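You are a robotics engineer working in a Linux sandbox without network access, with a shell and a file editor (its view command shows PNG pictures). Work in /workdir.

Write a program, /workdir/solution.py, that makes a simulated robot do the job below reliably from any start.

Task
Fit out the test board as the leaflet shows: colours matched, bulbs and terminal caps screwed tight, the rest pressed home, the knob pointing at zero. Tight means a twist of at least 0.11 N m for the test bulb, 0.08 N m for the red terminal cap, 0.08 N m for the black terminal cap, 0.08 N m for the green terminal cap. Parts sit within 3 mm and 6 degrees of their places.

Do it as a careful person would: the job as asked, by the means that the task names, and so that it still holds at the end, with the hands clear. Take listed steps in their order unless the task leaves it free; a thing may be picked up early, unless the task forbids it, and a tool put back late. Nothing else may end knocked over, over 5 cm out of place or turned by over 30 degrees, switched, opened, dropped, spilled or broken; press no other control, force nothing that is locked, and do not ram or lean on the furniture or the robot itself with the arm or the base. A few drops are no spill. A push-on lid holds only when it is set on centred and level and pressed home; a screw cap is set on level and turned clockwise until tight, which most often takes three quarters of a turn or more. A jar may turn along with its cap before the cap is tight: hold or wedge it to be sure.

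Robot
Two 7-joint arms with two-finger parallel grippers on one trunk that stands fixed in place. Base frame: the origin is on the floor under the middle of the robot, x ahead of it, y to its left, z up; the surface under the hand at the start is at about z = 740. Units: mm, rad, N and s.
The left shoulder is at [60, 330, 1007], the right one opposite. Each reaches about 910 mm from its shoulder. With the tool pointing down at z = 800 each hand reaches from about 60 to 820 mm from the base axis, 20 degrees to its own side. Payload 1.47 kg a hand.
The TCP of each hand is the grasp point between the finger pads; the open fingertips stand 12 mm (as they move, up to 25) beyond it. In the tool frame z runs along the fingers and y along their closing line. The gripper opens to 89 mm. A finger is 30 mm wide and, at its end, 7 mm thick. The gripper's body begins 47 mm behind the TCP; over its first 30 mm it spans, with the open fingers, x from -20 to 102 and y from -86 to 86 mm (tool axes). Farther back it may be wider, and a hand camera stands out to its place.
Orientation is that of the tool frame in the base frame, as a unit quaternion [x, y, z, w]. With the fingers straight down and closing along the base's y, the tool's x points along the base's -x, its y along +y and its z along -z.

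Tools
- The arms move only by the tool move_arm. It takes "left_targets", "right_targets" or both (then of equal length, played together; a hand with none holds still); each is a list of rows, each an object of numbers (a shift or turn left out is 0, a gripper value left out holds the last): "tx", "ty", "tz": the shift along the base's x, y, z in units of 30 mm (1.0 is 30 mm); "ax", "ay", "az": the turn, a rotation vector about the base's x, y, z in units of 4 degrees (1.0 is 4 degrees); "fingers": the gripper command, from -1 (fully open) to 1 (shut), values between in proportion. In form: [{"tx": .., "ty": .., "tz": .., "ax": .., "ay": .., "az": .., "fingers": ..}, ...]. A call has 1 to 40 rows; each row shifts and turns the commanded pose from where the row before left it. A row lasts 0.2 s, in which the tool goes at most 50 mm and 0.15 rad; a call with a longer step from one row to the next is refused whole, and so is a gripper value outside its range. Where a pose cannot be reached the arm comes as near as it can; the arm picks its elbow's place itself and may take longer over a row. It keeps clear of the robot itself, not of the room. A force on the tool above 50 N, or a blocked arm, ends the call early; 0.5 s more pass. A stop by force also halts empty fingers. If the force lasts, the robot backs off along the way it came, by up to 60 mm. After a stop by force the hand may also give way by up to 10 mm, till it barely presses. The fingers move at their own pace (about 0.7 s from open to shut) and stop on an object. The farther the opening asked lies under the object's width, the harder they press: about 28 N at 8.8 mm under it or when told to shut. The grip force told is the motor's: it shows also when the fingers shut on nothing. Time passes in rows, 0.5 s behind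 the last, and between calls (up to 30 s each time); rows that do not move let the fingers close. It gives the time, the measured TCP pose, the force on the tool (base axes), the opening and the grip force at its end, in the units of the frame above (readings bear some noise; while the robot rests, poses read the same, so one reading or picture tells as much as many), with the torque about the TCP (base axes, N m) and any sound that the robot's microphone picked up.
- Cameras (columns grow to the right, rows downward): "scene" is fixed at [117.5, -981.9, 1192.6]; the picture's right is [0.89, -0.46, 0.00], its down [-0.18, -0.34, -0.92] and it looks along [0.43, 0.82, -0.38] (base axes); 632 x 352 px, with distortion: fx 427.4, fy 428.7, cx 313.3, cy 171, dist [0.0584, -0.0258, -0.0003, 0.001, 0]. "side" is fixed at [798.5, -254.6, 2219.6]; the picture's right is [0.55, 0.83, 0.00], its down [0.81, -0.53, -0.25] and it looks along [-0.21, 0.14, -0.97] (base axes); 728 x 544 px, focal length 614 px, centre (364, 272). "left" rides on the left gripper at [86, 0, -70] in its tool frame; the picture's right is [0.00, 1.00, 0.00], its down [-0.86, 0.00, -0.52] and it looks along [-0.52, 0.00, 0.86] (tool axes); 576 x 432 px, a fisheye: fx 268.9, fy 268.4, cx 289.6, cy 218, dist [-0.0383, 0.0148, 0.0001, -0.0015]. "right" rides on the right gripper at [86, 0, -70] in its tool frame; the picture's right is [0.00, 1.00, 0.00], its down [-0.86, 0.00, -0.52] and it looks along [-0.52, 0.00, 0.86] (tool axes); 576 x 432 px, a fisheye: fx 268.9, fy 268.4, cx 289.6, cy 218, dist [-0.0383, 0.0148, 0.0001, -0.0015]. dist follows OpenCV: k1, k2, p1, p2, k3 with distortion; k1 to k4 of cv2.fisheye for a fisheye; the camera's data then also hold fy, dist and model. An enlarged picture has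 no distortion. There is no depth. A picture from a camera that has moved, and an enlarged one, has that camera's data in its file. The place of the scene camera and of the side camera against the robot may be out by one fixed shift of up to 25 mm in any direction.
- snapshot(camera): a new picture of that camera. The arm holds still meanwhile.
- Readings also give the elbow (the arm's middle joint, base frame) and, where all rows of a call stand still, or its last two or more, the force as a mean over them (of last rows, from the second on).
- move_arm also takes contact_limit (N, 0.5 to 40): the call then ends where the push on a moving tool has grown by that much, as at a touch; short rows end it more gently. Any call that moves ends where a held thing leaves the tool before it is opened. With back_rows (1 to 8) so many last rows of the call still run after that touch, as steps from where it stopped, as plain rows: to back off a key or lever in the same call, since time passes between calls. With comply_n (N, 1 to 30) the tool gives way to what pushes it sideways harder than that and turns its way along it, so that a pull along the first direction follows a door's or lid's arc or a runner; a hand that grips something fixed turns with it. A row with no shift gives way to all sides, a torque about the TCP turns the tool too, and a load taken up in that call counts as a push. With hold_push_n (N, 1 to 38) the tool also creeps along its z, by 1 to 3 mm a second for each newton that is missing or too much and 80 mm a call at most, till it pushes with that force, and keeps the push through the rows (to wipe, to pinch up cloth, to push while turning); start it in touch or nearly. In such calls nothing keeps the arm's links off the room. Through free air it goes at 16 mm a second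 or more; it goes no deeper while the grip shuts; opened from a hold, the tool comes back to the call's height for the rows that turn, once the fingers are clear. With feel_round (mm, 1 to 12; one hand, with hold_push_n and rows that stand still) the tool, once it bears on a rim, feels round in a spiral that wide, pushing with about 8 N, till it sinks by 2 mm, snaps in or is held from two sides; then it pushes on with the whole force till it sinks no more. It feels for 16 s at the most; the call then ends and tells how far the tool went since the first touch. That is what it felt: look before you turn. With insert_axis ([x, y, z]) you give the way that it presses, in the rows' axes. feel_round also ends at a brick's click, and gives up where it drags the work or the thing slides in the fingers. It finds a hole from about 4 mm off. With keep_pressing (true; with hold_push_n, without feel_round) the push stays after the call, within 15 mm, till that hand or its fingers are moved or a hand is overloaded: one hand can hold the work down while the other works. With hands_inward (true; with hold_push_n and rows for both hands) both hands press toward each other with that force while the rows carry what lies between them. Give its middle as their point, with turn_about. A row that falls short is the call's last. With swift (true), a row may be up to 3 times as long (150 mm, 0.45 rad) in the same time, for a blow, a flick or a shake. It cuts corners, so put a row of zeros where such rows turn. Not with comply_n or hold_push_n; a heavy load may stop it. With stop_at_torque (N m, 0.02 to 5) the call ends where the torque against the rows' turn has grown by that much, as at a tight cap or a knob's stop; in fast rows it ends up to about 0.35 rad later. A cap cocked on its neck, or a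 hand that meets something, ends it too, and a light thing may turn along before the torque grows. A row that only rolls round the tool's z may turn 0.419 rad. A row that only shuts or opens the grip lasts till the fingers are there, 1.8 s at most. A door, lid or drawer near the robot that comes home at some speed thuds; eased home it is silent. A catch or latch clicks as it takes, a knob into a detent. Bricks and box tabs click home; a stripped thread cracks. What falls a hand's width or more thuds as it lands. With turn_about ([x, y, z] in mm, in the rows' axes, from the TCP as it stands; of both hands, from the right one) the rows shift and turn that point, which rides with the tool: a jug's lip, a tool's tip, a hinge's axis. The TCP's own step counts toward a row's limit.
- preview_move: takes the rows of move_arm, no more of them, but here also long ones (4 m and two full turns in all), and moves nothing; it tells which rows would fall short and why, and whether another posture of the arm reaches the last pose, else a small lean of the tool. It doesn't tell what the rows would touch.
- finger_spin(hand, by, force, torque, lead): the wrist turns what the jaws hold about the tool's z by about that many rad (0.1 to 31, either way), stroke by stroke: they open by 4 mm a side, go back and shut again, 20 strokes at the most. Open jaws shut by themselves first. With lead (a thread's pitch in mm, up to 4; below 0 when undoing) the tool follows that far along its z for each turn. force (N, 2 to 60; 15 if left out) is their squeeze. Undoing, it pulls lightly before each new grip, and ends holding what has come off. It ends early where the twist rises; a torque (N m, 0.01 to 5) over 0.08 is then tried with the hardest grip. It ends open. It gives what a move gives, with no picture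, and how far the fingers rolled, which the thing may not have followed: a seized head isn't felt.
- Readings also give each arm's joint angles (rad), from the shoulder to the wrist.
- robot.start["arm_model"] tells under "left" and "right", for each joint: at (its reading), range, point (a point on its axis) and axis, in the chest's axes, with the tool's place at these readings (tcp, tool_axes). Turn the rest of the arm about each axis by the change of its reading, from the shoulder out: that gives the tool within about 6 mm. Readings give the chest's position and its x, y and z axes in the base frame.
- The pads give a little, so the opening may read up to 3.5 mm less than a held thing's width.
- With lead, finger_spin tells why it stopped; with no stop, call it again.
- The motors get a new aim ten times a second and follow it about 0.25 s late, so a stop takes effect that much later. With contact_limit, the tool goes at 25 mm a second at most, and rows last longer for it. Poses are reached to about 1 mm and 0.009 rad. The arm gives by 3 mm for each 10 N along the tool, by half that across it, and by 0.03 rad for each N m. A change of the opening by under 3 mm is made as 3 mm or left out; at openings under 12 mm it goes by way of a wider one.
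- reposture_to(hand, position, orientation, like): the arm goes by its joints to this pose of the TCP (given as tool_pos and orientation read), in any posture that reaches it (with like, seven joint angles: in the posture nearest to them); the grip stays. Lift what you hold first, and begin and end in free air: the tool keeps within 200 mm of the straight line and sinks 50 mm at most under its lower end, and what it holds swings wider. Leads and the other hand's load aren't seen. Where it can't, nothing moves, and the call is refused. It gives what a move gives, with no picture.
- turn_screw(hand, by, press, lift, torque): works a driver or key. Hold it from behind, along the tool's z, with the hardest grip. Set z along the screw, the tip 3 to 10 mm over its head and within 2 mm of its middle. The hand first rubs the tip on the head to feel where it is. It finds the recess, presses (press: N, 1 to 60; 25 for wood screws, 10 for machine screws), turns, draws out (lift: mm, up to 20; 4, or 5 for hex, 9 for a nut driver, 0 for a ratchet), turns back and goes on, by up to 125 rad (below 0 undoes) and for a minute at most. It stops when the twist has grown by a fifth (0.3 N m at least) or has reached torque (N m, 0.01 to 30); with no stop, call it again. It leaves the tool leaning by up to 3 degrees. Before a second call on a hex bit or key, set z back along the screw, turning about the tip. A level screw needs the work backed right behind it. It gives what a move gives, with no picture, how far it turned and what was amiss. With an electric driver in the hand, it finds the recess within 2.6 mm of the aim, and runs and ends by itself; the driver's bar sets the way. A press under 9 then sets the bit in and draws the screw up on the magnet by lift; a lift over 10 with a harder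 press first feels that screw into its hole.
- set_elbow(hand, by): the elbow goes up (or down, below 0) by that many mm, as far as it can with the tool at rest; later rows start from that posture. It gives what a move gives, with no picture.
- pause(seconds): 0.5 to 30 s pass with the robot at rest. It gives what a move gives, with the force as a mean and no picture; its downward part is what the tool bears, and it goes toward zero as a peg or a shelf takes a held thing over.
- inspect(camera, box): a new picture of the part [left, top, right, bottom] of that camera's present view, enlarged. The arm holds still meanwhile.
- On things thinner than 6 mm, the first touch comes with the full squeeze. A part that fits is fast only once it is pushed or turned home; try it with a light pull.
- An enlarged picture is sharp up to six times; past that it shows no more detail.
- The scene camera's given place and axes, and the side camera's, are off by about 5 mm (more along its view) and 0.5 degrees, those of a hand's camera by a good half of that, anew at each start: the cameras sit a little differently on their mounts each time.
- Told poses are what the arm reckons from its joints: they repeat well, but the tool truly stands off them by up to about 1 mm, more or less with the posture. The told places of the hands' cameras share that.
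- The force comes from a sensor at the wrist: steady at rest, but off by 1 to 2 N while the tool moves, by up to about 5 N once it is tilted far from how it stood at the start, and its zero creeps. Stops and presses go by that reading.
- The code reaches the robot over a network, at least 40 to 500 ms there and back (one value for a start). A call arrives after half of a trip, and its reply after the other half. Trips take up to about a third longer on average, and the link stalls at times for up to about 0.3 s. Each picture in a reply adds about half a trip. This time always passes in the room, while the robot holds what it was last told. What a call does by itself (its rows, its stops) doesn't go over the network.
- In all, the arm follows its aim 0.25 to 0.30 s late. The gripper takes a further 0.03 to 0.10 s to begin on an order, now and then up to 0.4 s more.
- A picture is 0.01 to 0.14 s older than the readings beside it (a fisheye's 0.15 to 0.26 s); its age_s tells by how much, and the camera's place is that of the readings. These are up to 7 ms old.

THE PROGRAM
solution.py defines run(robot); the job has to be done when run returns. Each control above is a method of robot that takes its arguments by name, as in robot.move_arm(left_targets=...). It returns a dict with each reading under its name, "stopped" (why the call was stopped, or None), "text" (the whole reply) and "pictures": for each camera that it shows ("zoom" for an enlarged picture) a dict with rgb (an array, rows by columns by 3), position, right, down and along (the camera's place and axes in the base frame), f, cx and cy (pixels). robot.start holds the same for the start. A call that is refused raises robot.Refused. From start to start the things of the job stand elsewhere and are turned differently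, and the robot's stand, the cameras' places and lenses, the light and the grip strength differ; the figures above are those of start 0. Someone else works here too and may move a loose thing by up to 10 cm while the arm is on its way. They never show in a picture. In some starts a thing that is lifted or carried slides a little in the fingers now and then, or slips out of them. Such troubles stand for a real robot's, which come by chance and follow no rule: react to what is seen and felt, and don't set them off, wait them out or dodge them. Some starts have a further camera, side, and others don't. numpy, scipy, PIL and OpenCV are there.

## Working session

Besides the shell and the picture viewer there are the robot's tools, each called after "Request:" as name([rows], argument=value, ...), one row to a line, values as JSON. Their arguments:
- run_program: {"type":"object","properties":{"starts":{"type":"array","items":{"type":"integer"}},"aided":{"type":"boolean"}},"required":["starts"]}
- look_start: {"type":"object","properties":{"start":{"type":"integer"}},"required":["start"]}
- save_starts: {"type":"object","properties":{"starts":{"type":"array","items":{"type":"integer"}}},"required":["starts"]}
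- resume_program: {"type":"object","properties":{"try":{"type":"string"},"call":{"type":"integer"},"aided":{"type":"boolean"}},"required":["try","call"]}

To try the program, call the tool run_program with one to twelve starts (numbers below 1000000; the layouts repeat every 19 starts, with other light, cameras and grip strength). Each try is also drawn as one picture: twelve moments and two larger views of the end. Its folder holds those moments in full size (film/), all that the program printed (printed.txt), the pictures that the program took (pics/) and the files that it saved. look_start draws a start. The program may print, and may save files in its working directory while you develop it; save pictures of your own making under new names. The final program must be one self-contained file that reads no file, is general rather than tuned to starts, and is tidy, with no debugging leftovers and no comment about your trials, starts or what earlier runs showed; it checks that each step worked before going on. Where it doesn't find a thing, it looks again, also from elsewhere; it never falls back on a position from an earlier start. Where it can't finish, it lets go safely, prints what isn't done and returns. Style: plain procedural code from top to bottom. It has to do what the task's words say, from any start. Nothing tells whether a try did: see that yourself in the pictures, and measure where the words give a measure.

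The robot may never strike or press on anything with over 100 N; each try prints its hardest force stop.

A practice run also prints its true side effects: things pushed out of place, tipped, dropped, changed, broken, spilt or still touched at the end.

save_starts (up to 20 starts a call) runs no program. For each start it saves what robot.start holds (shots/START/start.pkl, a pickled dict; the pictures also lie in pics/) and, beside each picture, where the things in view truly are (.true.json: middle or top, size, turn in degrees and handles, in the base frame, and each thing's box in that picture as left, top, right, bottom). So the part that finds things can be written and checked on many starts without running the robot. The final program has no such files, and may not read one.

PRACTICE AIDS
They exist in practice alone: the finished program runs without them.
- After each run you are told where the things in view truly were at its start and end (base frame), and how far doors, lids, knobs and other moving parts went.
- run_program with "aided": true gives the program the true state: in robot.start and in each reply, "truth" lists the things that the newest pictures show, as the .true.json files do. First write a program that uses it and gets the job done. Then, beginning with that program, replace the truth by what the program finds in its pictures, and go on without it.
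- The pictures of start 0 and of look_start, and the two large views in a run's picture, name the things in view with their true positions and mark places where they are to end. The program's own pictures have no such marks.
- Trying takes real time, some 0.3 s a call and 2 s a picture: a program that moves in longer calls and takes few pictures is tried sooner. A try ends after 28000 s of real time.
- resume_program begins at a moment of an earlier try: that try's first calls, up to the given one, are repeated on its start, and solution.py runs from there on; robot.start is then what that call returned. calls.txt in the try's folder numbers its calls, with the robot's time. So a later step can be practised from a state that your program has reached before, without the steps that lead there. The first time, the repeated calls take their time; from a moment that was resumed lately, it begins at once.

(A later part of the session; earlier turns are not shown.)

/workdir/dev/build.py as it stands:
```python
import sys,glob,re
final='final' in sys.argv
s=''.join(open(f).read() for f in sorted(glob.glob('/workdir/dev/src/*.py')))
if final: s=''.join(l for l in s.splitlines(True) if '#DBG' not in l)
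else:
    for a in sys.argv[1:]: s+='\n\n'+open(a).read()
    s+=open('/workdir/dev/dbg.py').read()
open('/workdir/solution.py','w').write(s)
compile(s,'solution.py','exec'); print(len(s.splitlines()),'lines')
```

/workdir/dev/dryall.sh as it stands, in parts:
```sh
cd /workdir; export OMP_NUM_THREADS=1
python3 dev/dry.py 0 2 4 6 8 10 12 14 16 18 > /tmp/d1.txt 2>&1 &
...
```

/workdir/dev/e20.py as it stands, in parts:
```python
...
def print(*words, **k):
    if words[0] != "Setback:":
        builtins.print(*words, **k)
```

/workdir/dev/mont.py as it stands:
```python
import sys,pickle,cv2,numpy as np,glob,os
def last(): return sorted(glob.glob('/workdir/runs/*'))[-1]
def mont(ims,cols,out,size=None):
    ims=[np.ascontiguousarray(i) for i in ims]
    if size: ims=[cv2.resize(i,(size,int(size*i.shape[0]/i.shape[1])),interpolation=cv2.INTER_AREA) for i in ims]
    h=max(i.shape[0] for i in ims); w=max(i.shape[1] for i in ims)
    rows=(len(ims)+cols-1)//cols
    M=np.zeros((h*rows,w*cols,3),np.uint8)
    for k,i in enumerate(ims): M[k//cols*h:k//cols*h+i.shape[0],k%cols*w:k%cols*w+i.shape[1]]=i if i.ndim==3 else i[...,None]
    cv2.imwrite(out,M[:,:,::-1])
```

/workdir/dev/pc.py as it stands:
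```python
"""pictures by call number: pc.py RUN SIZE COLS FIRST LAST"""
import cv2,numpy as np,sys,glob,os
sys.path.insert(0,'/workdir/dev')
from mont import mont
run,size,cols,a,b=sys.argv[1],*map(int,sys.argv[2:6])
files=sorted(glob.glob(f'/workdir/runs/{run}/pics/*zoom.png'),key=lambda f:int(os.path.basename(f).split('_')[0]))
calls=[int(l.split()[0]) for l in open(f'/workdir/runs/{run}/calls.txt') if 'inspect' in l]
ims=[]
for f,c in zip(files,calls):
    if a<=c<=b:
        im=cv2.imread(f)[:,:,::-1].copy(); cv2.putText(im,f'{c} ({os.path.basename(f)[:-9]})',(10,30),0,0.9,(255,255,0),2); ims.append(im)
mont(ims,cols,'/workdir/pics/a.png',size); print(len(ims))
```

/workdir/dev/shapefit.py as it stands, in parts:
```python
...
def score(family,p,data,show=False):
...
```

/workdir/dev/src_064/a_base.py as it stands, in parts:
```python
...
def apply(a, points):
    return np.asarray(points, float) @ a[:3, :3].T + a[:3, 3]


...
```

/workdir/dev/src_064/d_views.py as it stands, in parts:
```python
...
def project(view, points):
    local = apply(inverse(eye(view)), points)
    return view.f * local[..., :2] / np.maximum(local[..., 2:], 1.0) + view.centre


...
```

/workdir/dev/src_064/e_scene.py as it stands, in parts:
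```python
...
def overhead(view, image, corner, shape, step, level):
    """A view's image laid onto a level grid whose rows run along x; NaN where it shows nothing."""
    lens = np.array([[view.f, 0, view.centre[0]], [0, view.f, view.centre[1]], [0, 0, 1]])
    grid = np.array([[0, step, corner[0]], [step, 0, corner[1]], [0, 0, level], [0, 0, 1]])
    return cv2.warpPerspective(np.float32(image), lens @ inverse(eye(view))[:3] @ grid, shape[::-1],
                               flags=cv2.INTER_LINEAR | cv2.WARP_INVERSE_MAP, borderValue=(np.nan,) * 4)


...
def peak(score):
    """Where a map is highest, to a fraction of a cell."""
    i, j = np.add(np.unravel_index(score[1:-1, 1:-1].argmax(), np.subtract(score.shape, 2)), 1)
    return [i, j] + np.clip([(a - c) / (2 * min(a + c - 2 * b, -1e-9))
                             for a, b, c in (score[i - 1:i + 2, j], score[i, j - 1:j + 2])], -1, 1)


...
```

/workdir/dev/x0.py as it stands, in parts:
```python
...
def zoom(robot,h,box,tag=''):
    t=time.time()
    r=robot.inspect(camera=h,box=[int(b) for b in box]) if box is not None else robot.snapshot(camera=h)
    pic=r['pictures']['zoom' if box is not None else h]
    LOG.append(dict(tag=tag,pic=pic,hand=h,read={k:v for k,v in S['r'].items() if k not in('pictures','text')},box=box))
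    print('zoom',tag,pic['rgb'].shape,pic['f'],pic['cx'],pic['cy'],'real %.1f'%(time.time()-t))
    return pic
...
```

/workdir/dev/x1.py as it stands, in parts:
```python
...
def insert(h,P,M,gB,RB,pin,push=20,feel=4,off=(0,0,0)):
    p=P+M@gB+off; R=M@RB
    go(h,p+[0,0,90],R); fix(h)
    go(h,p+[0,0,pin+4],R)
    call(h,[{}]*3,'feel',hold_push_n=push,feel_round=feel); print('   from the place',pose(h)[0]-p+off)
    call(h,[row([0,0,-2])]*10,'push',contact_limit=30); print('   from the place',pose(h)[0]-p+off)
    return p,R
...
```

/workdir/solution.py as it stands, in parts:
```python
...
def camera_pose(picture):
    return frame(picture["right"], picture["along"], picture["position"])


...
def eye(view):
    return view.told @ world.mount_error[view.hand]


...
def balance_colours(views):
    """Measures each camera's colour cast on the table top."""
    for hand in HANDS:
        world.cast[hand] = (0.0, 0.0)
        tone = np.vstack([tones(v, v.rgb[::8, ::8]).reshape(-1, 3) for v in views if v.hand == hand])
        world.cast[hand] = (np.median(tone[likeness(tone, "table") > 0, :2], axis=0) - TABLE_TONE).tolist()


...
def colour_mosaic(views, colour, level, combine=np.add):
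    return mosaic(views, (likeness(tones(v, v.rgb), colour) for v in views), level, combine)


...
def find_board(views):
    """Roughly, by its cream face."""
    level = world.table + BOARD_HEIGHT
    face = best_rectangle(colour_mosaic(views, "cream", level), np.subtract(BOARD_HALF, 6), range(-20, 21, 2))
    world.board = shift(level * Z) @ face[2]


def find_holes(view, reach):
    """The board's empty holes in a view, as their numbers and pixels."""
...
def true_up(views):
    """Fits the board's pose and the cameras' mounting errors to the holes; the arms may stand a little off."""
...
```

View /workdir/runs/065_start421/film.png

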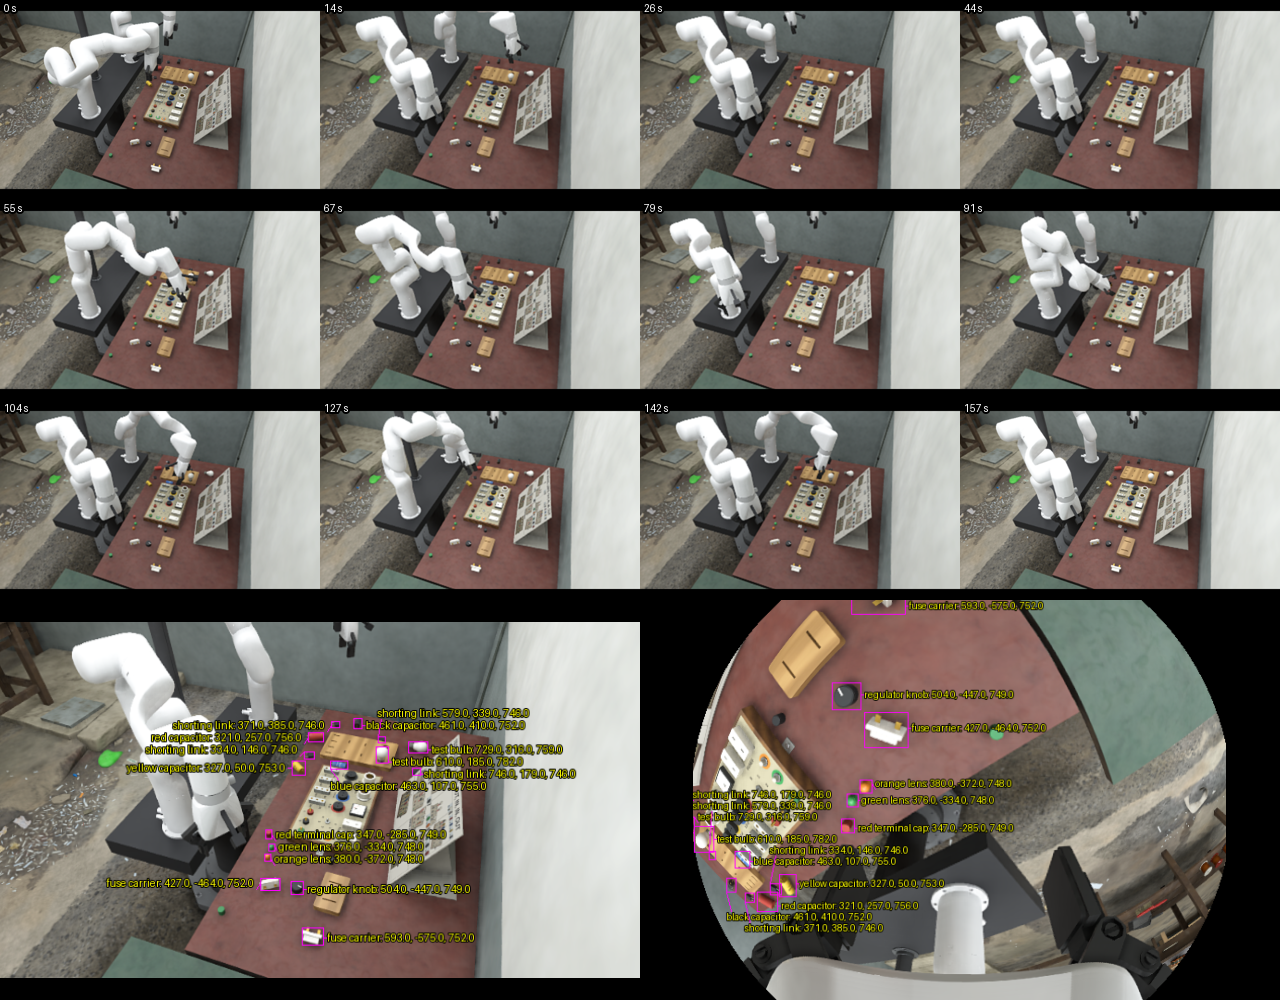

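```bash
cd /workdir && ls dev | tr '\n' ' '; cat runs/065_start421/pics/078_zoom.json; echo; cat runs/065_start421/pics/000_left.json; echo; cat runs/065_start421/calls.txt | tr '\n' ';' | cut -c1-2400; python3 dev/pc.py 065_start421 400 4 52 100
```

```text
at.py ba.py blk.py boretest.py build.py cal0.pkl cam0.py capfit.py data.py dbg.py dbg_leg.py dropres.py drops.py dry.py dryall.sh e1.py e10.py e11.py e2.py e20.py e21.py e22.py e3.py e4.py e5.py e6.py e7.py e8.py e9.py endlook.py ends.py ends2.py ev.py evalall.sh evaldet.py evaldrop.py evalplan.py fake.py final_041.py final_050.py final_057.py final_064.py grips.py kin.py lenstest.py lg.sh lint.py mont.py pc.py pinset.py pintest.py pm.py putstat.py raw.py scene0.pkl scene1.pkl scene10.pkl scene11.pkl scene12.pkl scene13.pkl scene14.pkl scene15.pkl scene16.pkl scene17.pkl scene18.pkl scene2.pkl scene3.pkl scene4.pkl scene5.pkl scene6.pkl scene7.pkl scene8.pkl scene9.pkl shapefit.py show.py side.py sk.py slips.py smallset.py smalltest.py src src_016 src_022 src_025 src_031 src_034 src_039 src_040 src_041 src_043 src_048 src_049 src_050 src_056 src_057 src_064 st.py stack.py sub.py swtest.py synth.py t1.py t2.py t3.py t4.py t5.py t6.py t7.py topview.py x0.py x1.py {"position": [486.5, -39.6, 987.8], "right": [-0.4877, 0.873, 0.0015], "down": [0.8353, 0.4663, 0.2913], "along": [0.2536, 0.1434, -0.9566], "f": 400.3, "cx": 289.5, "cy": 478.5, "age_s": 0.188}
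{"position": [342.7, 171.6, 1134.5], "right": [-0.001, 1.0, 0.0011], "down": [0.8564, 0.0003, 0.5163], "along": [0.5163, 0.0014, -0.8564], "f": 268.9, "cx": 289.6, "cy": 218.0, "fy": 268.4, "dist": [-0.0383, 0.0148, 0.0001, -0.0015], "model": "fisheye", "age_s": 0.193}
1 3.7 s reposture_to;2 7.8 s reposture_to;3 8.2 s inspect;4 11.2 s move_arm;5 11.6 s inspect;6 14.0 s move_arm;7 14.3 s inspect;8 16.7 s move_arm;9 17.1 s inspect;10 19.9 s move_arm;11 20.2 s inspect;12 23.2 s move_arm;13 23.6 s inspect;14 25.7 s reposture_to;15 26.0 s inspect;16 29.1 s move_arm;17 29.4 s inspect;18 32.0 s move_arm;19 32.4 s inspect;20 34.8 s move_arm;21 35.2 s inspect;22 37.7 s move_arm;23 37.9 s inspect;24 41.0 s move_arm;25 41.3 s inspect;26 43.5 s move_arm;27 46.1 s reposture_to;28 46.5 s inspect;29 49.5 s move_arm;30 49.8 s inspect;31 52.3 s move_arm;32 52.7 s inspect;33 55.1 s move_arm;34 55.4 s inspect;35 58.0 s move_arm;36 58.4 s inspect;37 61.4 s move_arm;38 61.7 s inspect;39 63.7 s reposture_to;40 64.0 s inspect;41 67.1 s move_arm;42 67.4 s inspect;43 70.0 s move_arm;44 70.3 s inspect;45 72.7 s move_arm;46 73.0 s inspect;47 75.5 s move_arm;48 75.8 s inspect;49 78.9 s move_arm;50 79.2 s inspect;51 84.9 s reposture_to;52 85.2 s inspect;53 87.2 s reposture_to;54 87.5 s inspect;55 91.1 s reposture_to;56 91.4 s inspect;57 95.8 s reposture_to;58 96.1 s inspect;59 99.9 s reposture_to;60 103.6 s reposture_to;61 103.9 s inspect;62 106.2 s reposture_to;63 106.5 s inspect;64 109.0 s move_arm;65 112.1 s reposture_to;66 112.4 s inspect;67 116.0 s reposture_to;68 116.3 s inspect;69 119.9 s reposture_to;70 123.7 s reposture_to;71 124.3 s inspect;72 126.2 s reposture_to;73 126.5 s inspect;74 129.4 s reposture_to;75 129.7 s inspect;76 134.5 s reposture_to;77 134.8 s inspect;78 138.5 s reposture_to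;79 142.2 s reposture_to;80 142.5 s inspect;81 144.6 s reposture_to;82 144.9 s inspect;83 146.6 s move_arm;84 149.4 s reposture_to;85 149.7 s inspect;86 153.2 s reposture_to;87 153.5 s inspect;88 157.3 s reposture_to;
16
```

View /workdir/pics/a.png

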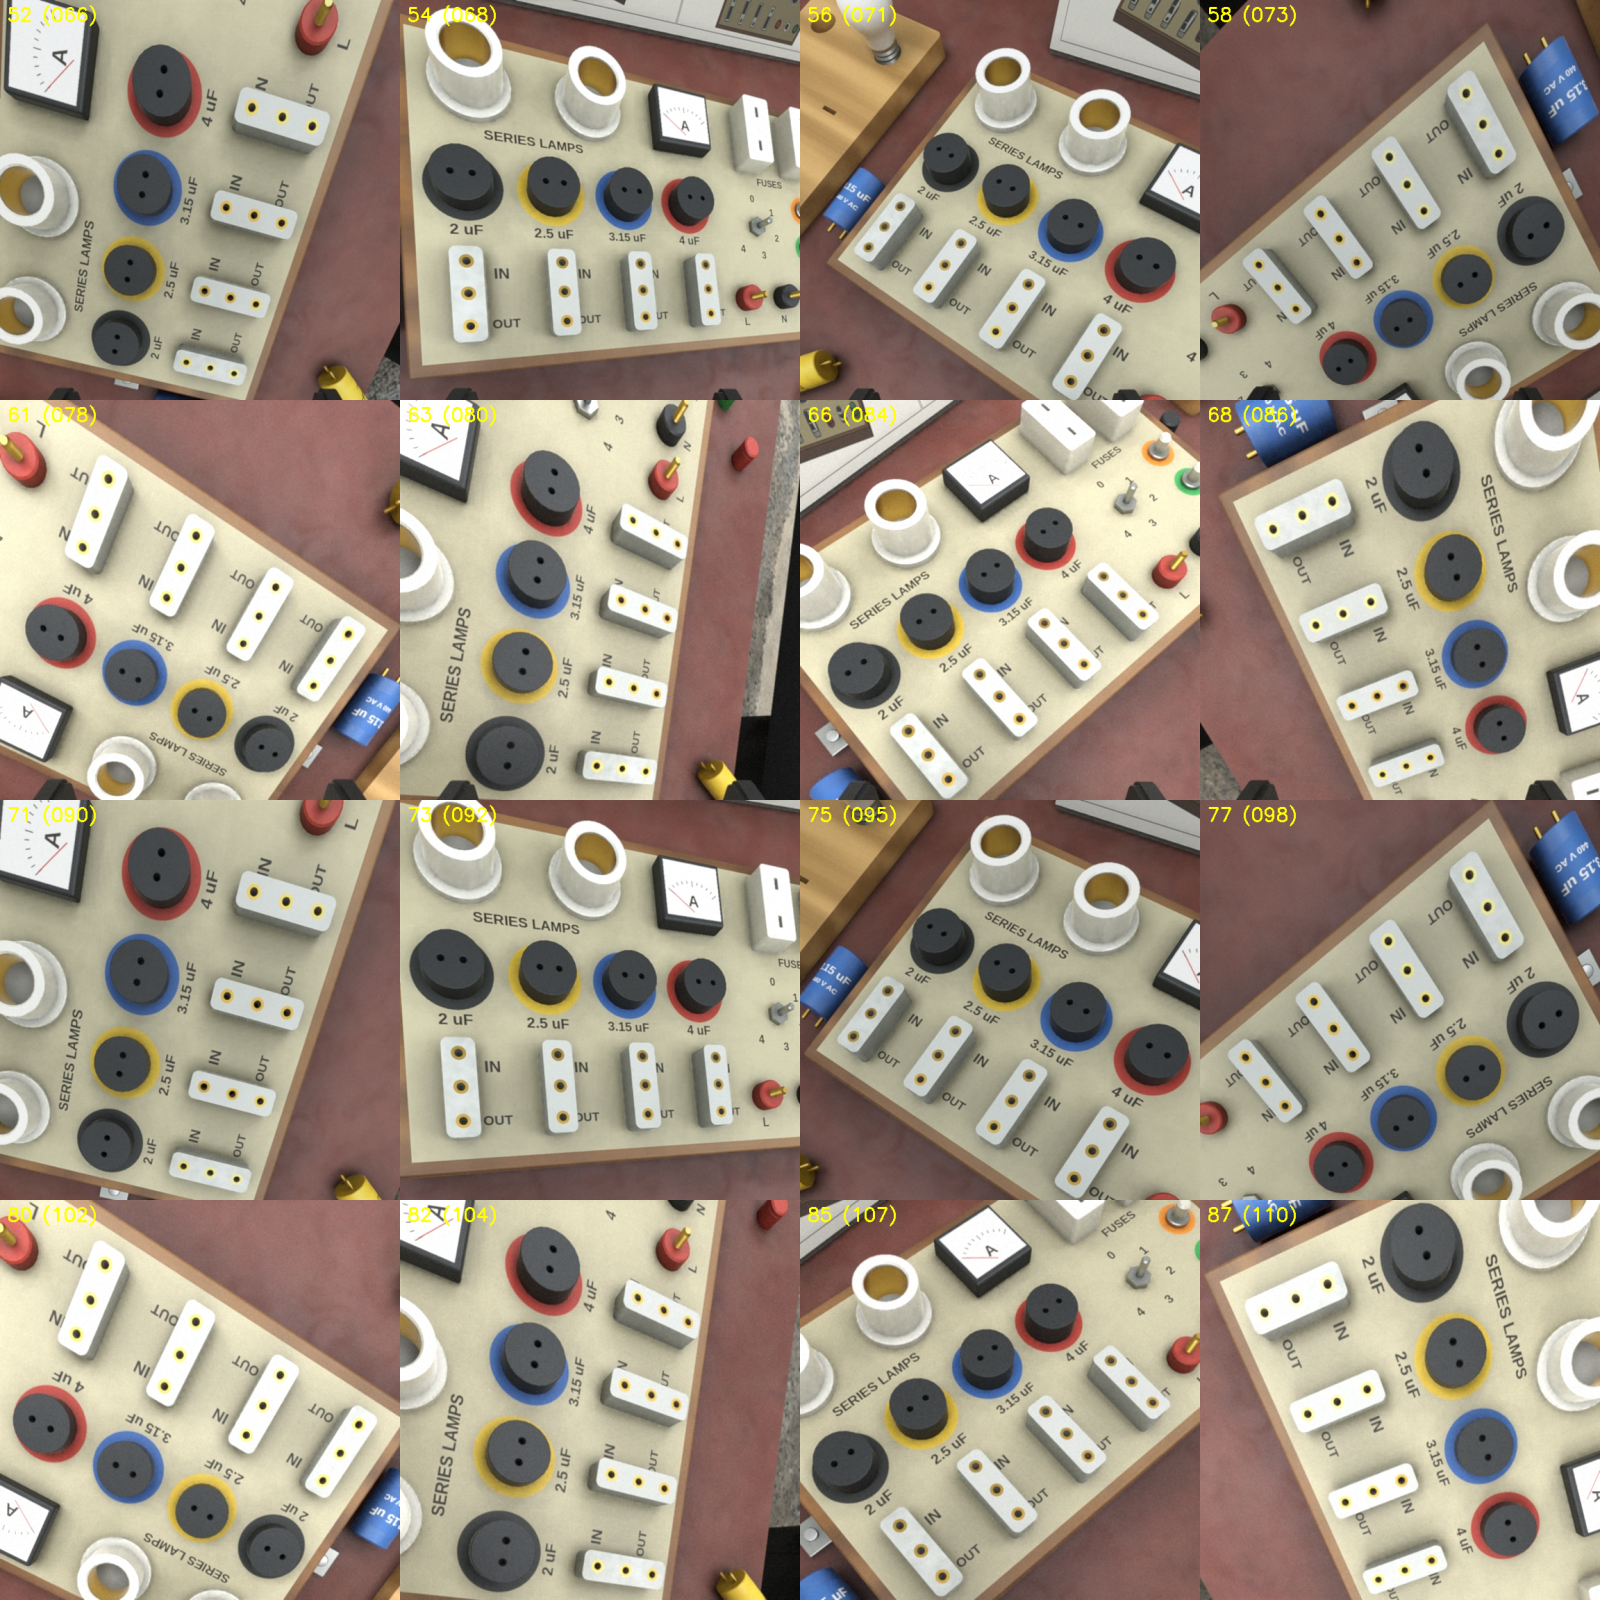

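```bash
cd /workdir && cat > dev/bear.py <<'EOF'
"""offline replay of board finding: bear.py RUN..."""
import sys,json,glob,os,cv2,numpy as np,importlib.util
from types import SimpleNamespace
spec=importlib.util.spec_from_file_location('S',os.environ.get('SOL','/workdir/solution.py'));S=importlib.util.module_from_spec(spec);spec.loader.exec_module(S)
w=S.world
def load(run,n=32):
    d=f'/workdir/runs/{run}'
    files=sorted(glob.glob(d+'/pics/*zoom.png'),key=lambda f:int(os.path.basename(f).split('_')[0]))[:n]
    views=[]
    for k,f in enumerate(files):
        p=json.load(open(f[:-3]+'json'))
        hand='left' if k<12 else 'right' if k<24 else ('right','left')[(k-24)//4%2]
        views.append(SimpleNamespace(hand=hand,rgb=cv2.imread(f)[:,:,::-1].copy(),f=p['f'],told=S.camera_pose(p),centre=np.array([p['cx'],p['cy']]),hands={}))
    return views
def reset():
    w.mount_error={h:np.eye(4) for h in S.HANDS}; w.cast=dict.fromkeys(S.HANDS,(0.,0.)); w.table=740.
def yaw(P): return np.degrees(np.arctan2(P[1,0],P[0,0]))
if __name__=='__main__':
    views=load(sys.argv[1],40); reset()
    S.balance_colours(views[:24]); print(w.cast)
    S.find_board(views[:24]); print(w.board[:3,3],yaw(w.board))
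    m=S.colour_mosaic(views[:24],'cream',w.table+S.BOARD_HEIGHT)
    cv2.imwrite('/workdir/pics/a.png',cv2.resize(np.uint8((m[::-1,::-1]+1)*127),None,fx=1.5,fy=1.5))
    print([(v.hand[0],len(S.find_holes(v,10)[0])) for v in views])
    print(S.true_up(views[:32]),w.board[:3,3],yaw(w.board))
    print([(v.hand[0],len(S.find_holes(v,4)[0])) for v in views])
    for h in S.HANDS: print(w.mount_error[h][:3,3],np.degrees(S.Rotation.from_matrix(w.mount_error[h][:3,:3]).as_rotvec()))
EOF
python3 dev/bear.py 065_start421; sed -n 314,347p solution.py
```

```text
{'left': [-0.018602008819580074, -0.02168067932128906], 'right': [-0.0366722297668457, -0.026486244201660153]}
[ 524.29692596 -103.568295    772.        ] 0.0
[('l', 0), ('l', 15), ('l', 0), ('l', 0), ('l', 0), ('l', 0), ('l', 0), ('l', 0), ('l', 0), ('l', 0), ('l', 0), ('l', 0), ('r', 11), ('r', 20), ('r', 0), ('r', 0), ('r', 10), ('r', 0), ('r', 0), ('r', 0), ('r', 0), ('r', 0), ('r', 0), ('r', 0), ('r', 20), ('r', 20), ('r', 19), ('r', 20), ('l', 3), ('l', 2), ('l', 0), ('l', 2), ('r', 19), ('r', 20), ('r', 18), ('r', 20), ('l', 3), ('l', 2), ('l', 2), ('l', 3)]
False [ 524.29692596 -103.568295    772.        ] 0.0
[('l', 0), ('l', 3), ('l', 0), ('l', 0), ('l', 0), ('l', 0), ('l', 0), ('l', 0), ('l', 0), ('l', 0), ('l', 0), ('l', 0), ('r', 12), ('r', 20), ('r', 0), ('r', 0), ('r', 10), ('r', 0), ('r', 0), ('r', 0), ('r', 0), ('r', 0), ('r', 0), ('r', 0), ('r', 20), ('r', 20), ('r', 20), ('r', 20), ('l', 1), ('l', 1), ('l', 1), ('l', 6), ('r', 20), ('r', 20), ('r', 20), ('r', 20), ('l', 6), ('l', 1), ('l', 1), ('l', 10)]
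[0. 0. 0.] [0. 0. 0.]
[0. 0. 0.] [0. 0. 0.]
# The board's frame lies in the middle of its face, x away from the robot.
BOARD_HEIGHT = 32.0
BOARD_HALF = (114, 184)  # of its depth and of its width
COLUMNS = (148, 92, 36, -20)
OUT, IN = -77.5, -58.5  # the two places of a link

# The leaflet's steps in their order: the kind of part and its pose on the board.
STEPS = ([(FUSE, shift([72, y, 18]) @ turn(Z, 90)) for y in (-90, -145)]
         + [(BULB, shift([74, y, 6.5])) for y in (140, 60)]
         + [(kind, shift([6, y, 14.1])) for kind, y in zip(CAPACITORS, COLUMNS)]
         + [(LINK, shift([x, y, 16.4]) @ turn(Z, 90)) for x, y in zip((OUT, IN, IN, OUT), COLUMNS)]
         + [(KNOB, shift([-8, -94, 4.5]))]
         + [(kind, shift([x, -156, 3])) for kind, x in zip(LENSES, (12, -26))]
         + [(kind, shift([-74, y, 10])) for kind, y in zip(CAPS, (-72, -116, -160))])

HOLES = np.array([(x, y, 16.45) for x in (-49, -68, -87) for y in COLUMNS]
                 + [(6, y + side, 14.15) for side in (-6, 6) for y in COLUMNS])

# The radius and height of what has a part's colour at its seat.
SEAT_MARKS = {"capacitor": [(22, 0.1)], "lens": [(13, 0.1)], "cap": [(11, 10), (3, 21.5)]}

# The board and what stands on it, each body with its colour.
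BOARD_BODIES = ([("cream", box(*np.outer(BOARD_HALF, (-1, 1)), (-BOARD_HEIGHT, 0)))]
                + [(colour, box((50, 98), (-44, 4), (0, 12))) for colour in ("black", "white")]
                + [("white", box((-11, 11), (183 * side, 207 * side), (-BOARD_HEIGHT, -26))) for side in (-1, 1)]
                + [("white", box((-96, -40), (y - 9, y + 9), (0, 16))) for y in COLUMNS]
                + [("white", box((42, 102), (y - 15, y + 15), (0, 18))) for y in (-90, -145)]
                + [(colour, lathe([(radius, 0), (radius, height)], y) + x * X) for colour, x, y, radius, height in
                   [("black", 6, y, 17, 14) for y in COLUMNS]
                   + [(colour, 74, y, r, 27.5) for y in (140, 60) for colour, r in (("white", 22), ("orange", 15))]
                   + [("white", -8, -94, 4, 15), ("white", 12, -156, 6, 11.5), ("white", -26, -156, 6, 11.5)]
                   + [(kind.colour, *seat[:2, 3], *size)
                      for kind, seat in STEPS for size in SEAT_MARKS.get(kind.family, ())]])
```

View /workdir/pics/a.png

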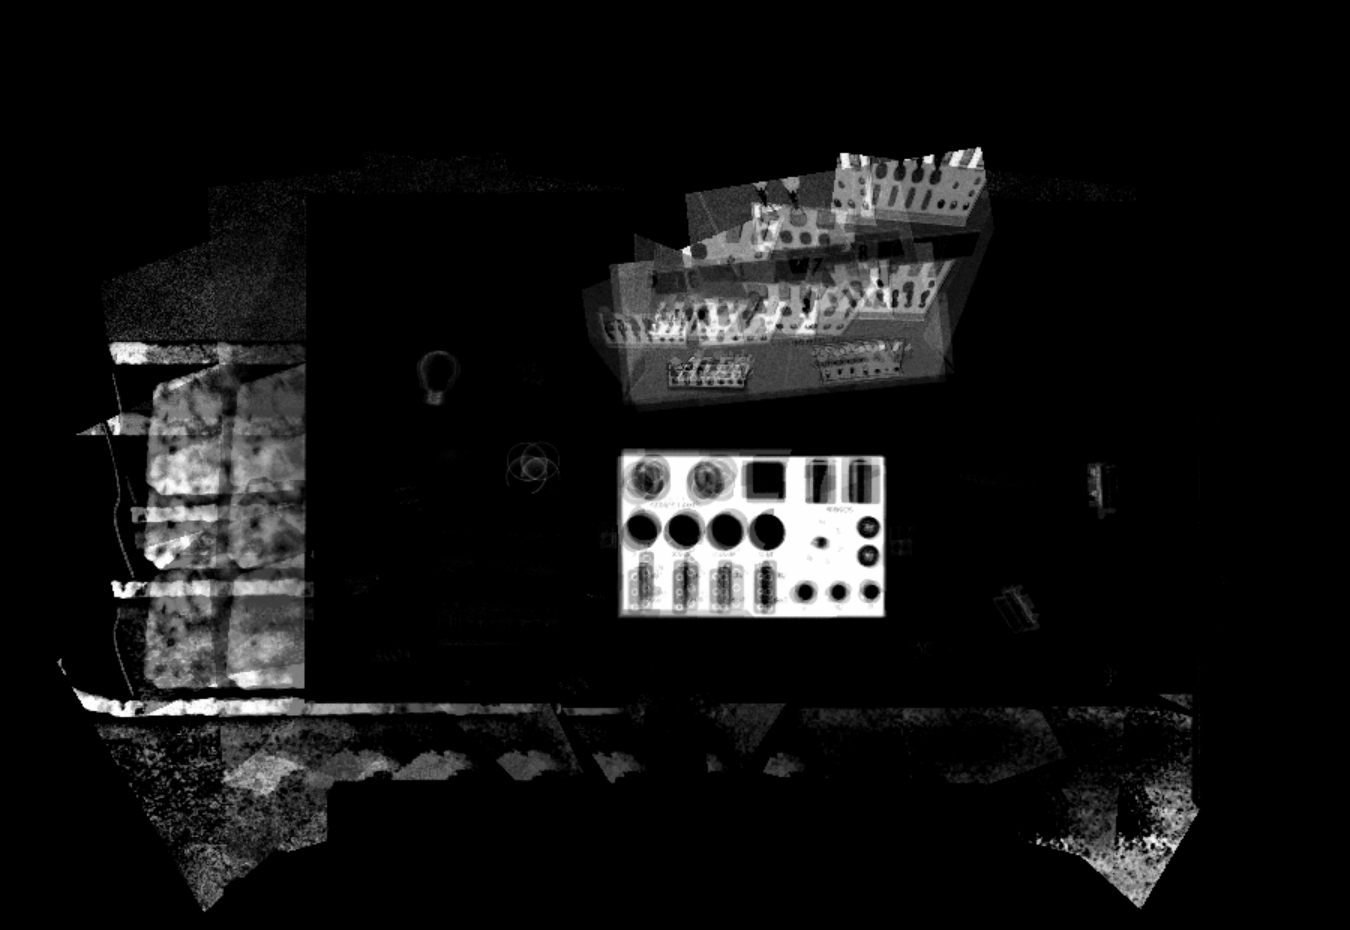

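```bash
cd /workdir && cat > dev/bear2.py <<'EOF'
import sys; sys.path.insert(0,'/workdir/dev')
from bear import *
from mont import mont
views=load('065_start421',40); reset()
S.balance_colours(views[:24]); S.find_board(views[:24])
ims=[]
np.set_printoptions(precision=1,suppress=True,linewidth=200)
for v in views[28:32]+views[24:26]:
    im=v.rgb.copy()
    for p in S.project(v,S.apply(w.board,S.HOLES)): cv2.drawMarker(im,tuple(int(round(c)) for c in p),(255,0,255),0,9,1)
    ims.append(im)
    step,places,scores=0.25,S.apply(w.board,S.HOLES),{}
    pattern = -np.float32(np.clip(2.2 - step * np.hypot(*np.mgrid[-18:19, -18:19]), 0, 0.4)); count=40; grey=v.rgb.mean(2)
    for n,place in enumerate(places):
        patch = S.overhead(v, grey, place[:2] - step * (count + 18), (2 * count + 37,) * 2, step, place[2])
        if np.isfinite(patch).all(): scores[n]=cv2.matchTemplate(patch, pattern, cv2.TM_CCOEFF_NORMED)
    print(v.hand,'common',step*(S.peak(sum(scores.values()))-count))
    print(np.array([np.r_[step*(S.peak(s)-count),s.max()*10] for s in scores.values()]).T)
mont(ims,3,'/workdir/pics/a.png',560)
EOF
python3 dev/bear2.py
```

```text
left common [-2.7  5.7]
[[-5.4 -5.3 -5.3 -5.3 -6.4 -6.3 -6.2 -6.2 -7.3 -7.2 -7.1 -7.1 -2.7 -2.7 -2.7 -2.7 -2.7 -2.7 -2.7 -2.7]
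 [-1.4 -4.1 -6.8 -9.5 -1.3 -4.1 -6.8 -9.5 -1.3 -4.1 -6.9 -9.5 -1.7 -4.5  5.4 -9.8 -1.1 -3.8 -6.6 -9.2]
 [ 9.2  9.4  9.2  9.2  9.2  9.5  9.3  9.2  9.1  9.5  9.2  9.2  9.5  9.6  9.6  9.7  9.6  9.6  9.6  9.7]]
left common [5.4 7.6]
[[ 2.3  2.3  2.2 -2.   1.2  1.2  1.1 -4.4  0.1  0.1  0.   5.5  5.4  5.3  5.2  5.1  5.4  5.3  5.2 -7.8]
 [-3.2 -6.3 -9.4  8.6 -3.2 -6.3 -9.4  8.3 -3.1 -6.3 -9.4  8.6  9.1 -6.7 -9.7 -0.1 -2.9 -6.1 -9.1 -3.2]
 [ 9.4  9.2  8.9  4.5  9.4  9.1  8.8  4.4  9.2  8.9  8.6  4.1  9.5  9.6  9.6  9.5  9.5  9.5  9.6  3.9]]
left common [-1.9 10. ]
[[ -2.8   6.6   6.6   6.6   5.4   5.4   5.4   5.4   4.2   4.2   4.2  10.   10.   10.    9.9  10.   10.   10.    9.9]
 [  2.2  -3.2  -6.8 -10.    0.4  -3.2  -6.8 -10.   -3.2  -6.8 -10.    0.1  -3.5  -7.    2.3   0.8  -2.7  -6.3  -9.7]
 [  7.5   6.9   6.9   6.8   7.6   7.5   7.5   7.3   8.3   8.4   8.2   9.6   9.7   9.6   9.5   9.6   9.6   9.6   9.5]]
left common [ 3.8 -7.1]
[[ 0.9  0.9  0.9  0.8 -0.  -0.  -0.1 -0.1 -1.  -1.  -1.  -1.1  3.6  3.6  3.5  3.5  3.6  3.6  3.5  3.5]
 [ 9.6  6.8  4.1  1.2  9.6  6.8  4.   1.2  9.6  6.8  4.   1.2  9.2  6.5  3.7  0.9  9.7 -5.5  4.3  1.5]
 [ 9.3  9.4  8.4  9.2  9.4  9.4  8.8  9.2  9.4  9.4  9.   9.3  9.6  9.6  9.6  9.6  9.7  9.6  9.6  9.6]]
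right common [ 2.2 -0.9]
[[ 2.2  2.1  2.1  2.   1.9  1.8  1.8  1.7  1.5  1.5  1.5  1.4  3.   2.9  2.7  2.5  3.   2.9  2.7  2.5]
 [ 0.4 -0.5 -1.3 -2.   0.5 -0.5 -1.3 -2.   0.6 -0.4 -1.3 -2.   0.2 -0.7 -1.4 -2.   0.4 -0.5 -1.3 -1.9]
 [ 9.4  8.7  9.2  9.3  9.4  8.9  9.2  9.5  9.5  9.3  9.3  9.5  9.7  9.7  9.7  9.8  9.6  9.7  9.7  9.8]]
right common [0.1 0.9]
[[ 0.4  0.1 -0.1 -0.4  0.3  0.  -0.2 -0.5  0.1 -0.1 -0.4 -0.6  0.8  0.5  0.2 -0.1  0.8  0.6  0.3 -0. ]
 [ 1.6  1.2  0.7  0.2  1.7  1.3  0.7  0.3  1.8  1.3  0.8  0.3  1.3  0.9  0.5  0.1  1.4  0.9  0.6  0.2]
 [ 7.3  7.1  7.3  7.4  8.1  7.7  8.   8.1  9.   8.5  8.8  9.   9.8  9.7  9.7  9.5  9.8  9.7  9.7  9.6]]
```

View /workdir/pics/a.png

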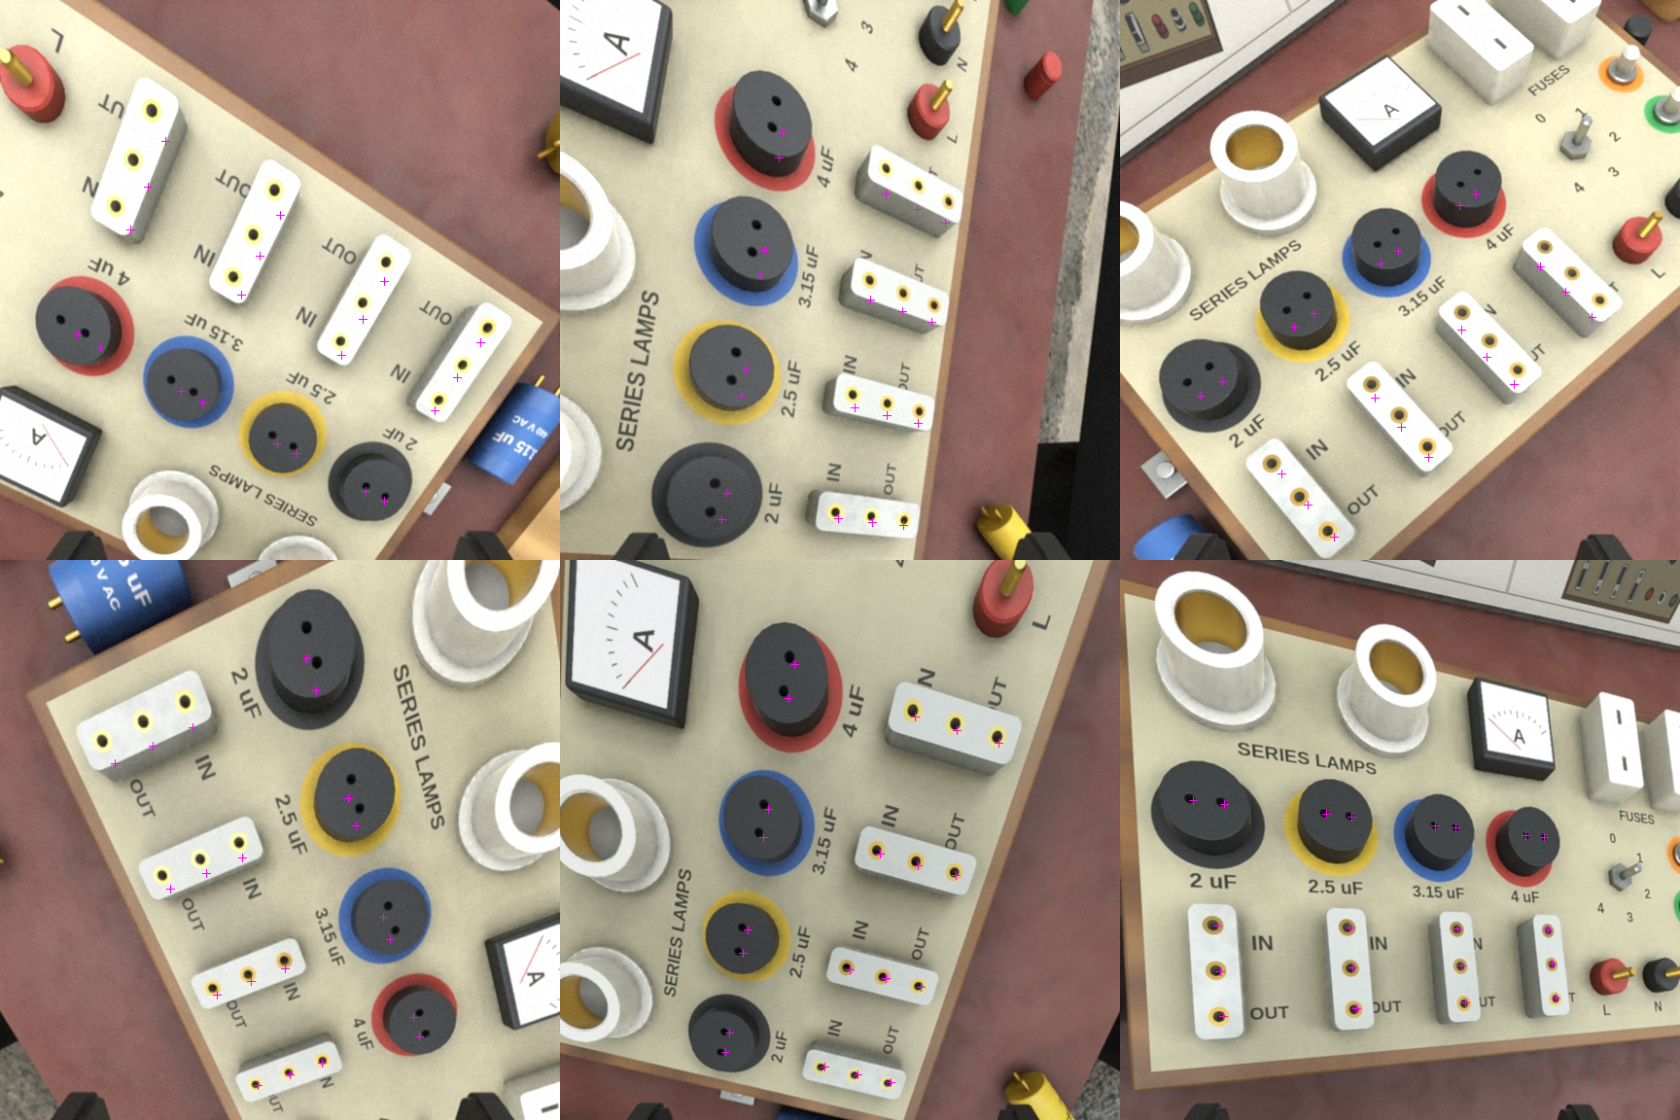

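```bash
cd /workdir && nproc && cat > dev/bear3.py <<'EOF'
import sys; sys.path.insert(0,'/workdir/dev')
import os; os.environ['OMP_NUM_THREADS']='1'; os.environ['OPENBLAS_NUM_THREADS']='1'
from bear import *
import pickle,time
from multiprocessing import Pool
cv2.setNumThreads(1)
def one(run):
    try:
        views=load(run); reset()
        if len(views)<32: return None
        S.balance_colours(views[:24]); S.find_board(views[:24]); rough=w.board.copy()
        t=time.process_time(); ok=S.true_up(views); t=time.process_time()-t
        n=[len(S.find_holes(v,4)[0]) for v in views[24:]]
        return run,ok,np.r_[rough[:3,3],yaw(rough)],np.r_[w.board[:3,3],yaw(w.board)],np.array([np.r_[w.mount_error[h][:3,3],np.degrees(S.Rotation.from_matrix(w.mount_error[h][:3,:3]).as_rotvec())] for h in S.HANDS]),n,t
    except Exception as e:
        print(run,repr(e)); return None
if __name__=='__main__':
    runs={}
    for d in sorted(os.listdir('/workdir/runs')):
        if d[:3].isdigit() and int(d[:3])>=25 and '_start' in d and len(glob.glob(f'/workdir/runs/{d}/pics/*zoom.png'))>=36: runs[d.split('start')[1]]=d
    with Pool(os.cpu_count()) as p: res=[r for r in p.map(one,list(runs.values())) if r]
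    pickle.dump(res,open(sys.argv[1],'wb'))
    np.set_printoptions(precision=2,suppress=True,linewidth=200)
    print(len(res),'failed',[r[0] for r in res if not r[1]])
    ok=[r for r in res if r[1]]
    M=np.vstack([r[4] for r in ok]); print('std',M.std(0),'\nmin',M.min(0),'\nmax',M.max(0))
    D=np.array([r[3]-r[2] for r in ok]); print('rough',D.std(0),np.abs(D).max(0))
    print('least holes',sorted((min(r[5]),r[0]) for r in ok)[:6],'time',np.mean([r[6] for r in ok]))
EOF
time python3 dev/bear3.py dev/bear_old.pkl
```

```text
2
171 failed ['065_start421']
std [1.98 1.83 3.25 0.18 0.18 0.19] 
min [-5.13 -6.55 -9.27 -0.61 -0.53 -0.59] 
max [ 5.17  4.83 10.1   0.59  0.46  0.5 ]
rough [1.69 1.69 0.33 0.17] [5.49 4.68 1.32 1.96]
least holes [(0, '046_start315'), (16, '065_start430'), (18, '056_start385'), (19, '025_start57'), (19, '025_start59'), (19, '025_start60')] time 0.9396541747529414
real	2m51.108s
user	4m53.607s
sys	0m16.992s
```

```bash
cd /workdir && python3 - <<'EOF'
import sys; sys.path.insert(0,'/workdir/dev'); from sub import sub
sub('e_scene','''def find_holes(view, reach):
    """The board's empty holes in a view, as their numbers and pixels."""
''','''def common_peaks(scores, places):
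    """The cells at which maps round these places peak together, their pattern shifted, spread and turned a little."""
    best, most = None, len(scores[0]) / 1200
    for spread, skew in product(np.linspace(-most, most, 21), np.linspace(-most, most, 7) / 3):
        moves = (places - places.mean(0)) @ [[spread, skew], [-skew, spread]]
        total = sum(np.roll(score, -np.int32(move), (0, 1)) for score, move in zip(scores, moves))
        if best is None or total.max() > best[0]:
            best = total.max(), peak(total) + moves
    return best[1]


def find_holes(view, reach):
    """The board's empty holes in a view, as their numbers and pixels."""
''')
sub('e_scene','''    near = np.hypot(*(np.moveaxis(np.indices((2 * count + 1,) * 2), 0, -1) - peak(sum(scores.values()))).T).T < 8
    numbers = [n for n, score in scores.items() if score[near].max() > 0.6]
    spots = [places[n] + [*(step * (peak(np.where(near, scores[n], -1)) - count)), 0] for n in numbers]
''','''    cells = np.moveaxis(np.indices((2 * count + 1,) * 2), 0, -1)
    for number, cell in zip(scores, common_peaks(list(scores.values()), places[list(scores), :2] / step)):
        scores[number][np.linalg.norm(cells - cell, axis=-1) > 10] = -1
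    numbers = [n for n, score in scores.items() if score.max() > 0.6]
    spots = [places[n] + [*(step * (peak(scores[n]) - count)), 0] for n in numbers]
''')
sub('e_scene','for reach in (10, 4):','for reach in (18, 8, 4):')
EOF
python3 dev/build.py final && python3 dev/lint.py && python3 dev/bear.py 065_start421 && time python3 dev/bear3.py dev/bear_new.pkl && python3 - <<'EOF'
import pickle,numpy as np
np.set_printoptions(precision=3,suppress=True,linewidth=200)
a={r[0]:r for r in pickle.load(open('/workdir/dev/bear_old.pkl','rb'))}; b={r[0]:r for r in pickle.load(open('/workdir/dev/bear_new.pkl','rb'))}
D=[(np.abs(a[k][3]-b[k][3]).max(),np.abs(a[k][4]-b[k][4]).max(),k) for k in a if a[k][1]]
print(sorted(D)[-5:]); print(sorted(D,key=lambda d:d[1])[-5:])
for k in ('046_start315','065_start430','065_start421'): print(k,b[k][3],b[k][4],b[k][5])
EOF
```

```text
2465 lines
unused top: ['run']
twice: []
shadows in find_holes {'cells'}
attrs never read: set()
2466 lines; longest 120 over 120: 0
726 # Bounds of log(red / green), log(green / blue) and log brightness.
743     red, green, blue = np.moveaxis(np.log(rgb[..., :3] + np.float32(4)), -1, 0)
{'left': [-0.018602008819580074, -0.02168067932128906], 'right': [-0.0366722297668457, -0.026486244201660153]}
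[ 524.29692596 -103.568295    772.        ] 0.0
[('l', 0), ('l', 15), ('l', 0), ('l', 0), ('l', 0), ('l', 0), ('l', 0), ('l', 0), ('l', 0), ('l', 0), ('l', 0), ('l', 0), ('r', 11), ('r', 20), ('r', 0), ('r', 0), ('r', 10), ('r', 0), ('r', 0), ('r', 0), ('r', 0), ('r', 0), ('r', 0), ('r', 0), ('r', 20), ('r', 20), ('r', 19), ('r', 20), ('l', 20), ('l', 15), ('l', 19), ('l', 20), ('r', 19), ('r', 20), ('r', 18), ('r', 20), ('l', 20), ('l', 17), ('l', 19), ('l', 19)]
True [ 524.64348099 -104.74723507  772.03493457] 0.05517238479800828
[('l', 0), ('l', 15), ('l', 0), ('l', 0), ('l', 0), ('l', 0), ('l', 0), ('l', 0), ('l', 0), ('l', 0), ('l', 0), ('l', 0), ('r', 12), ('r', 20), ('r', 0), ('r', 0), ('r', 10), ('r', 0), ('r', 0), ('r', 0), ('r', 0), ('r', 0), ('r', 0), ('r', 0), ('r', 20), ('r', 20), ('r', 19), ('r', 20), ('l', 20), ('l', 20), ('l', 19), ('l', 20), ('r', 20), ('r', 20), ('r', 20), ('r', 20), ('l', 20), ('l', 20), ('l', 20), ('l', 20)]
[ 1.49595429  3.61345865 10.6744323 ] [ 0.09067585 -0.02740288 -0.072897  ]
[2.19385441 0.00958875 2.72220735] [ 0.28690284 -0.00400202 -0.18830542]
171 failed []
std [1.97 1.84 3.29 0.18 0.18 0.19] 
min [-5.13 -6.54 -9.26 -0.61 -0.53 -0.59] 
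max [ 5.17  4.83 10.67  0.59  0.46  0.5 ]
rough [1.69 1.68 0.33 0.17] [5.49 4.68 1.32 1.96]
least holes [(0, '046_start315'), (16, '065_start430'), (18, '056_start385'), (19, '025_start57'), (19, '025_start59'), (19, '025_start60')] time 2.4211050554093556
[(np.float64(0.009144625053657762), np.float64(0.04620721805268735), '057_start394'), (np.float64(0.010808029719555634), np.float64(0.030064278326800142), '048_start332'), (np.float64(0.011185157898012221), np.float64(0.029339610421236673), '048_start340'), (np.float64(0.014859724886832737), np.float64(0.04738582223009935), '041_start313'), (np.float64(0.027503237244467016), np.float64(0.1832782774022062), '046_start315')]
[(np.float64(0.00754153523473633), np.float64(0.031437197143628026), '055_start5'), (np.float64(0.0027647226207818676), np.float64(0.03183742056121486), '065_start422'), (np.float64(0.009144625053657762), np.float64(0.04620721805268735), '057_start394'), (np.float64(0.014859724886832737), np.float64(0.04738582223009935), '041_start313'), (np.float64(0.027503237244467016), np.float64(0.1832782774022062), '046_start315')]
046_start315 [573.609  -4.57  772.16   -0.247] [[ 0.187 -0.587 -3.455 -0.144  0.19   0.005]
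 [-0.075  3.806  0.983 -0.099 -0.245 -0.024]] [0, 8, 8, 7, 8, 8, 6, 8]
065_start430 [574.606  45.468 772.027  -0.027] [[ 2.233 -0.255  0.263  0.067  0.135  0.037]
 [ 0.834  1.655  3.04  -0.405 -0.156  0.071]] [16, 20, 19, 20, 20, 20, 20, 20]
065_start421 [ 524.643 -104.747  772.035    0.055] [[ 1.496  3.613 10.674  0.091 -0.027 -0.073]
 [ 2.194  0.01   2.722  0.287 -0.004 -0.188]] [20, 20, 19, 20, 20, 20, 19, 20]
real	5m11.667s
user	9m42.431s
sys	0m15.227s
```

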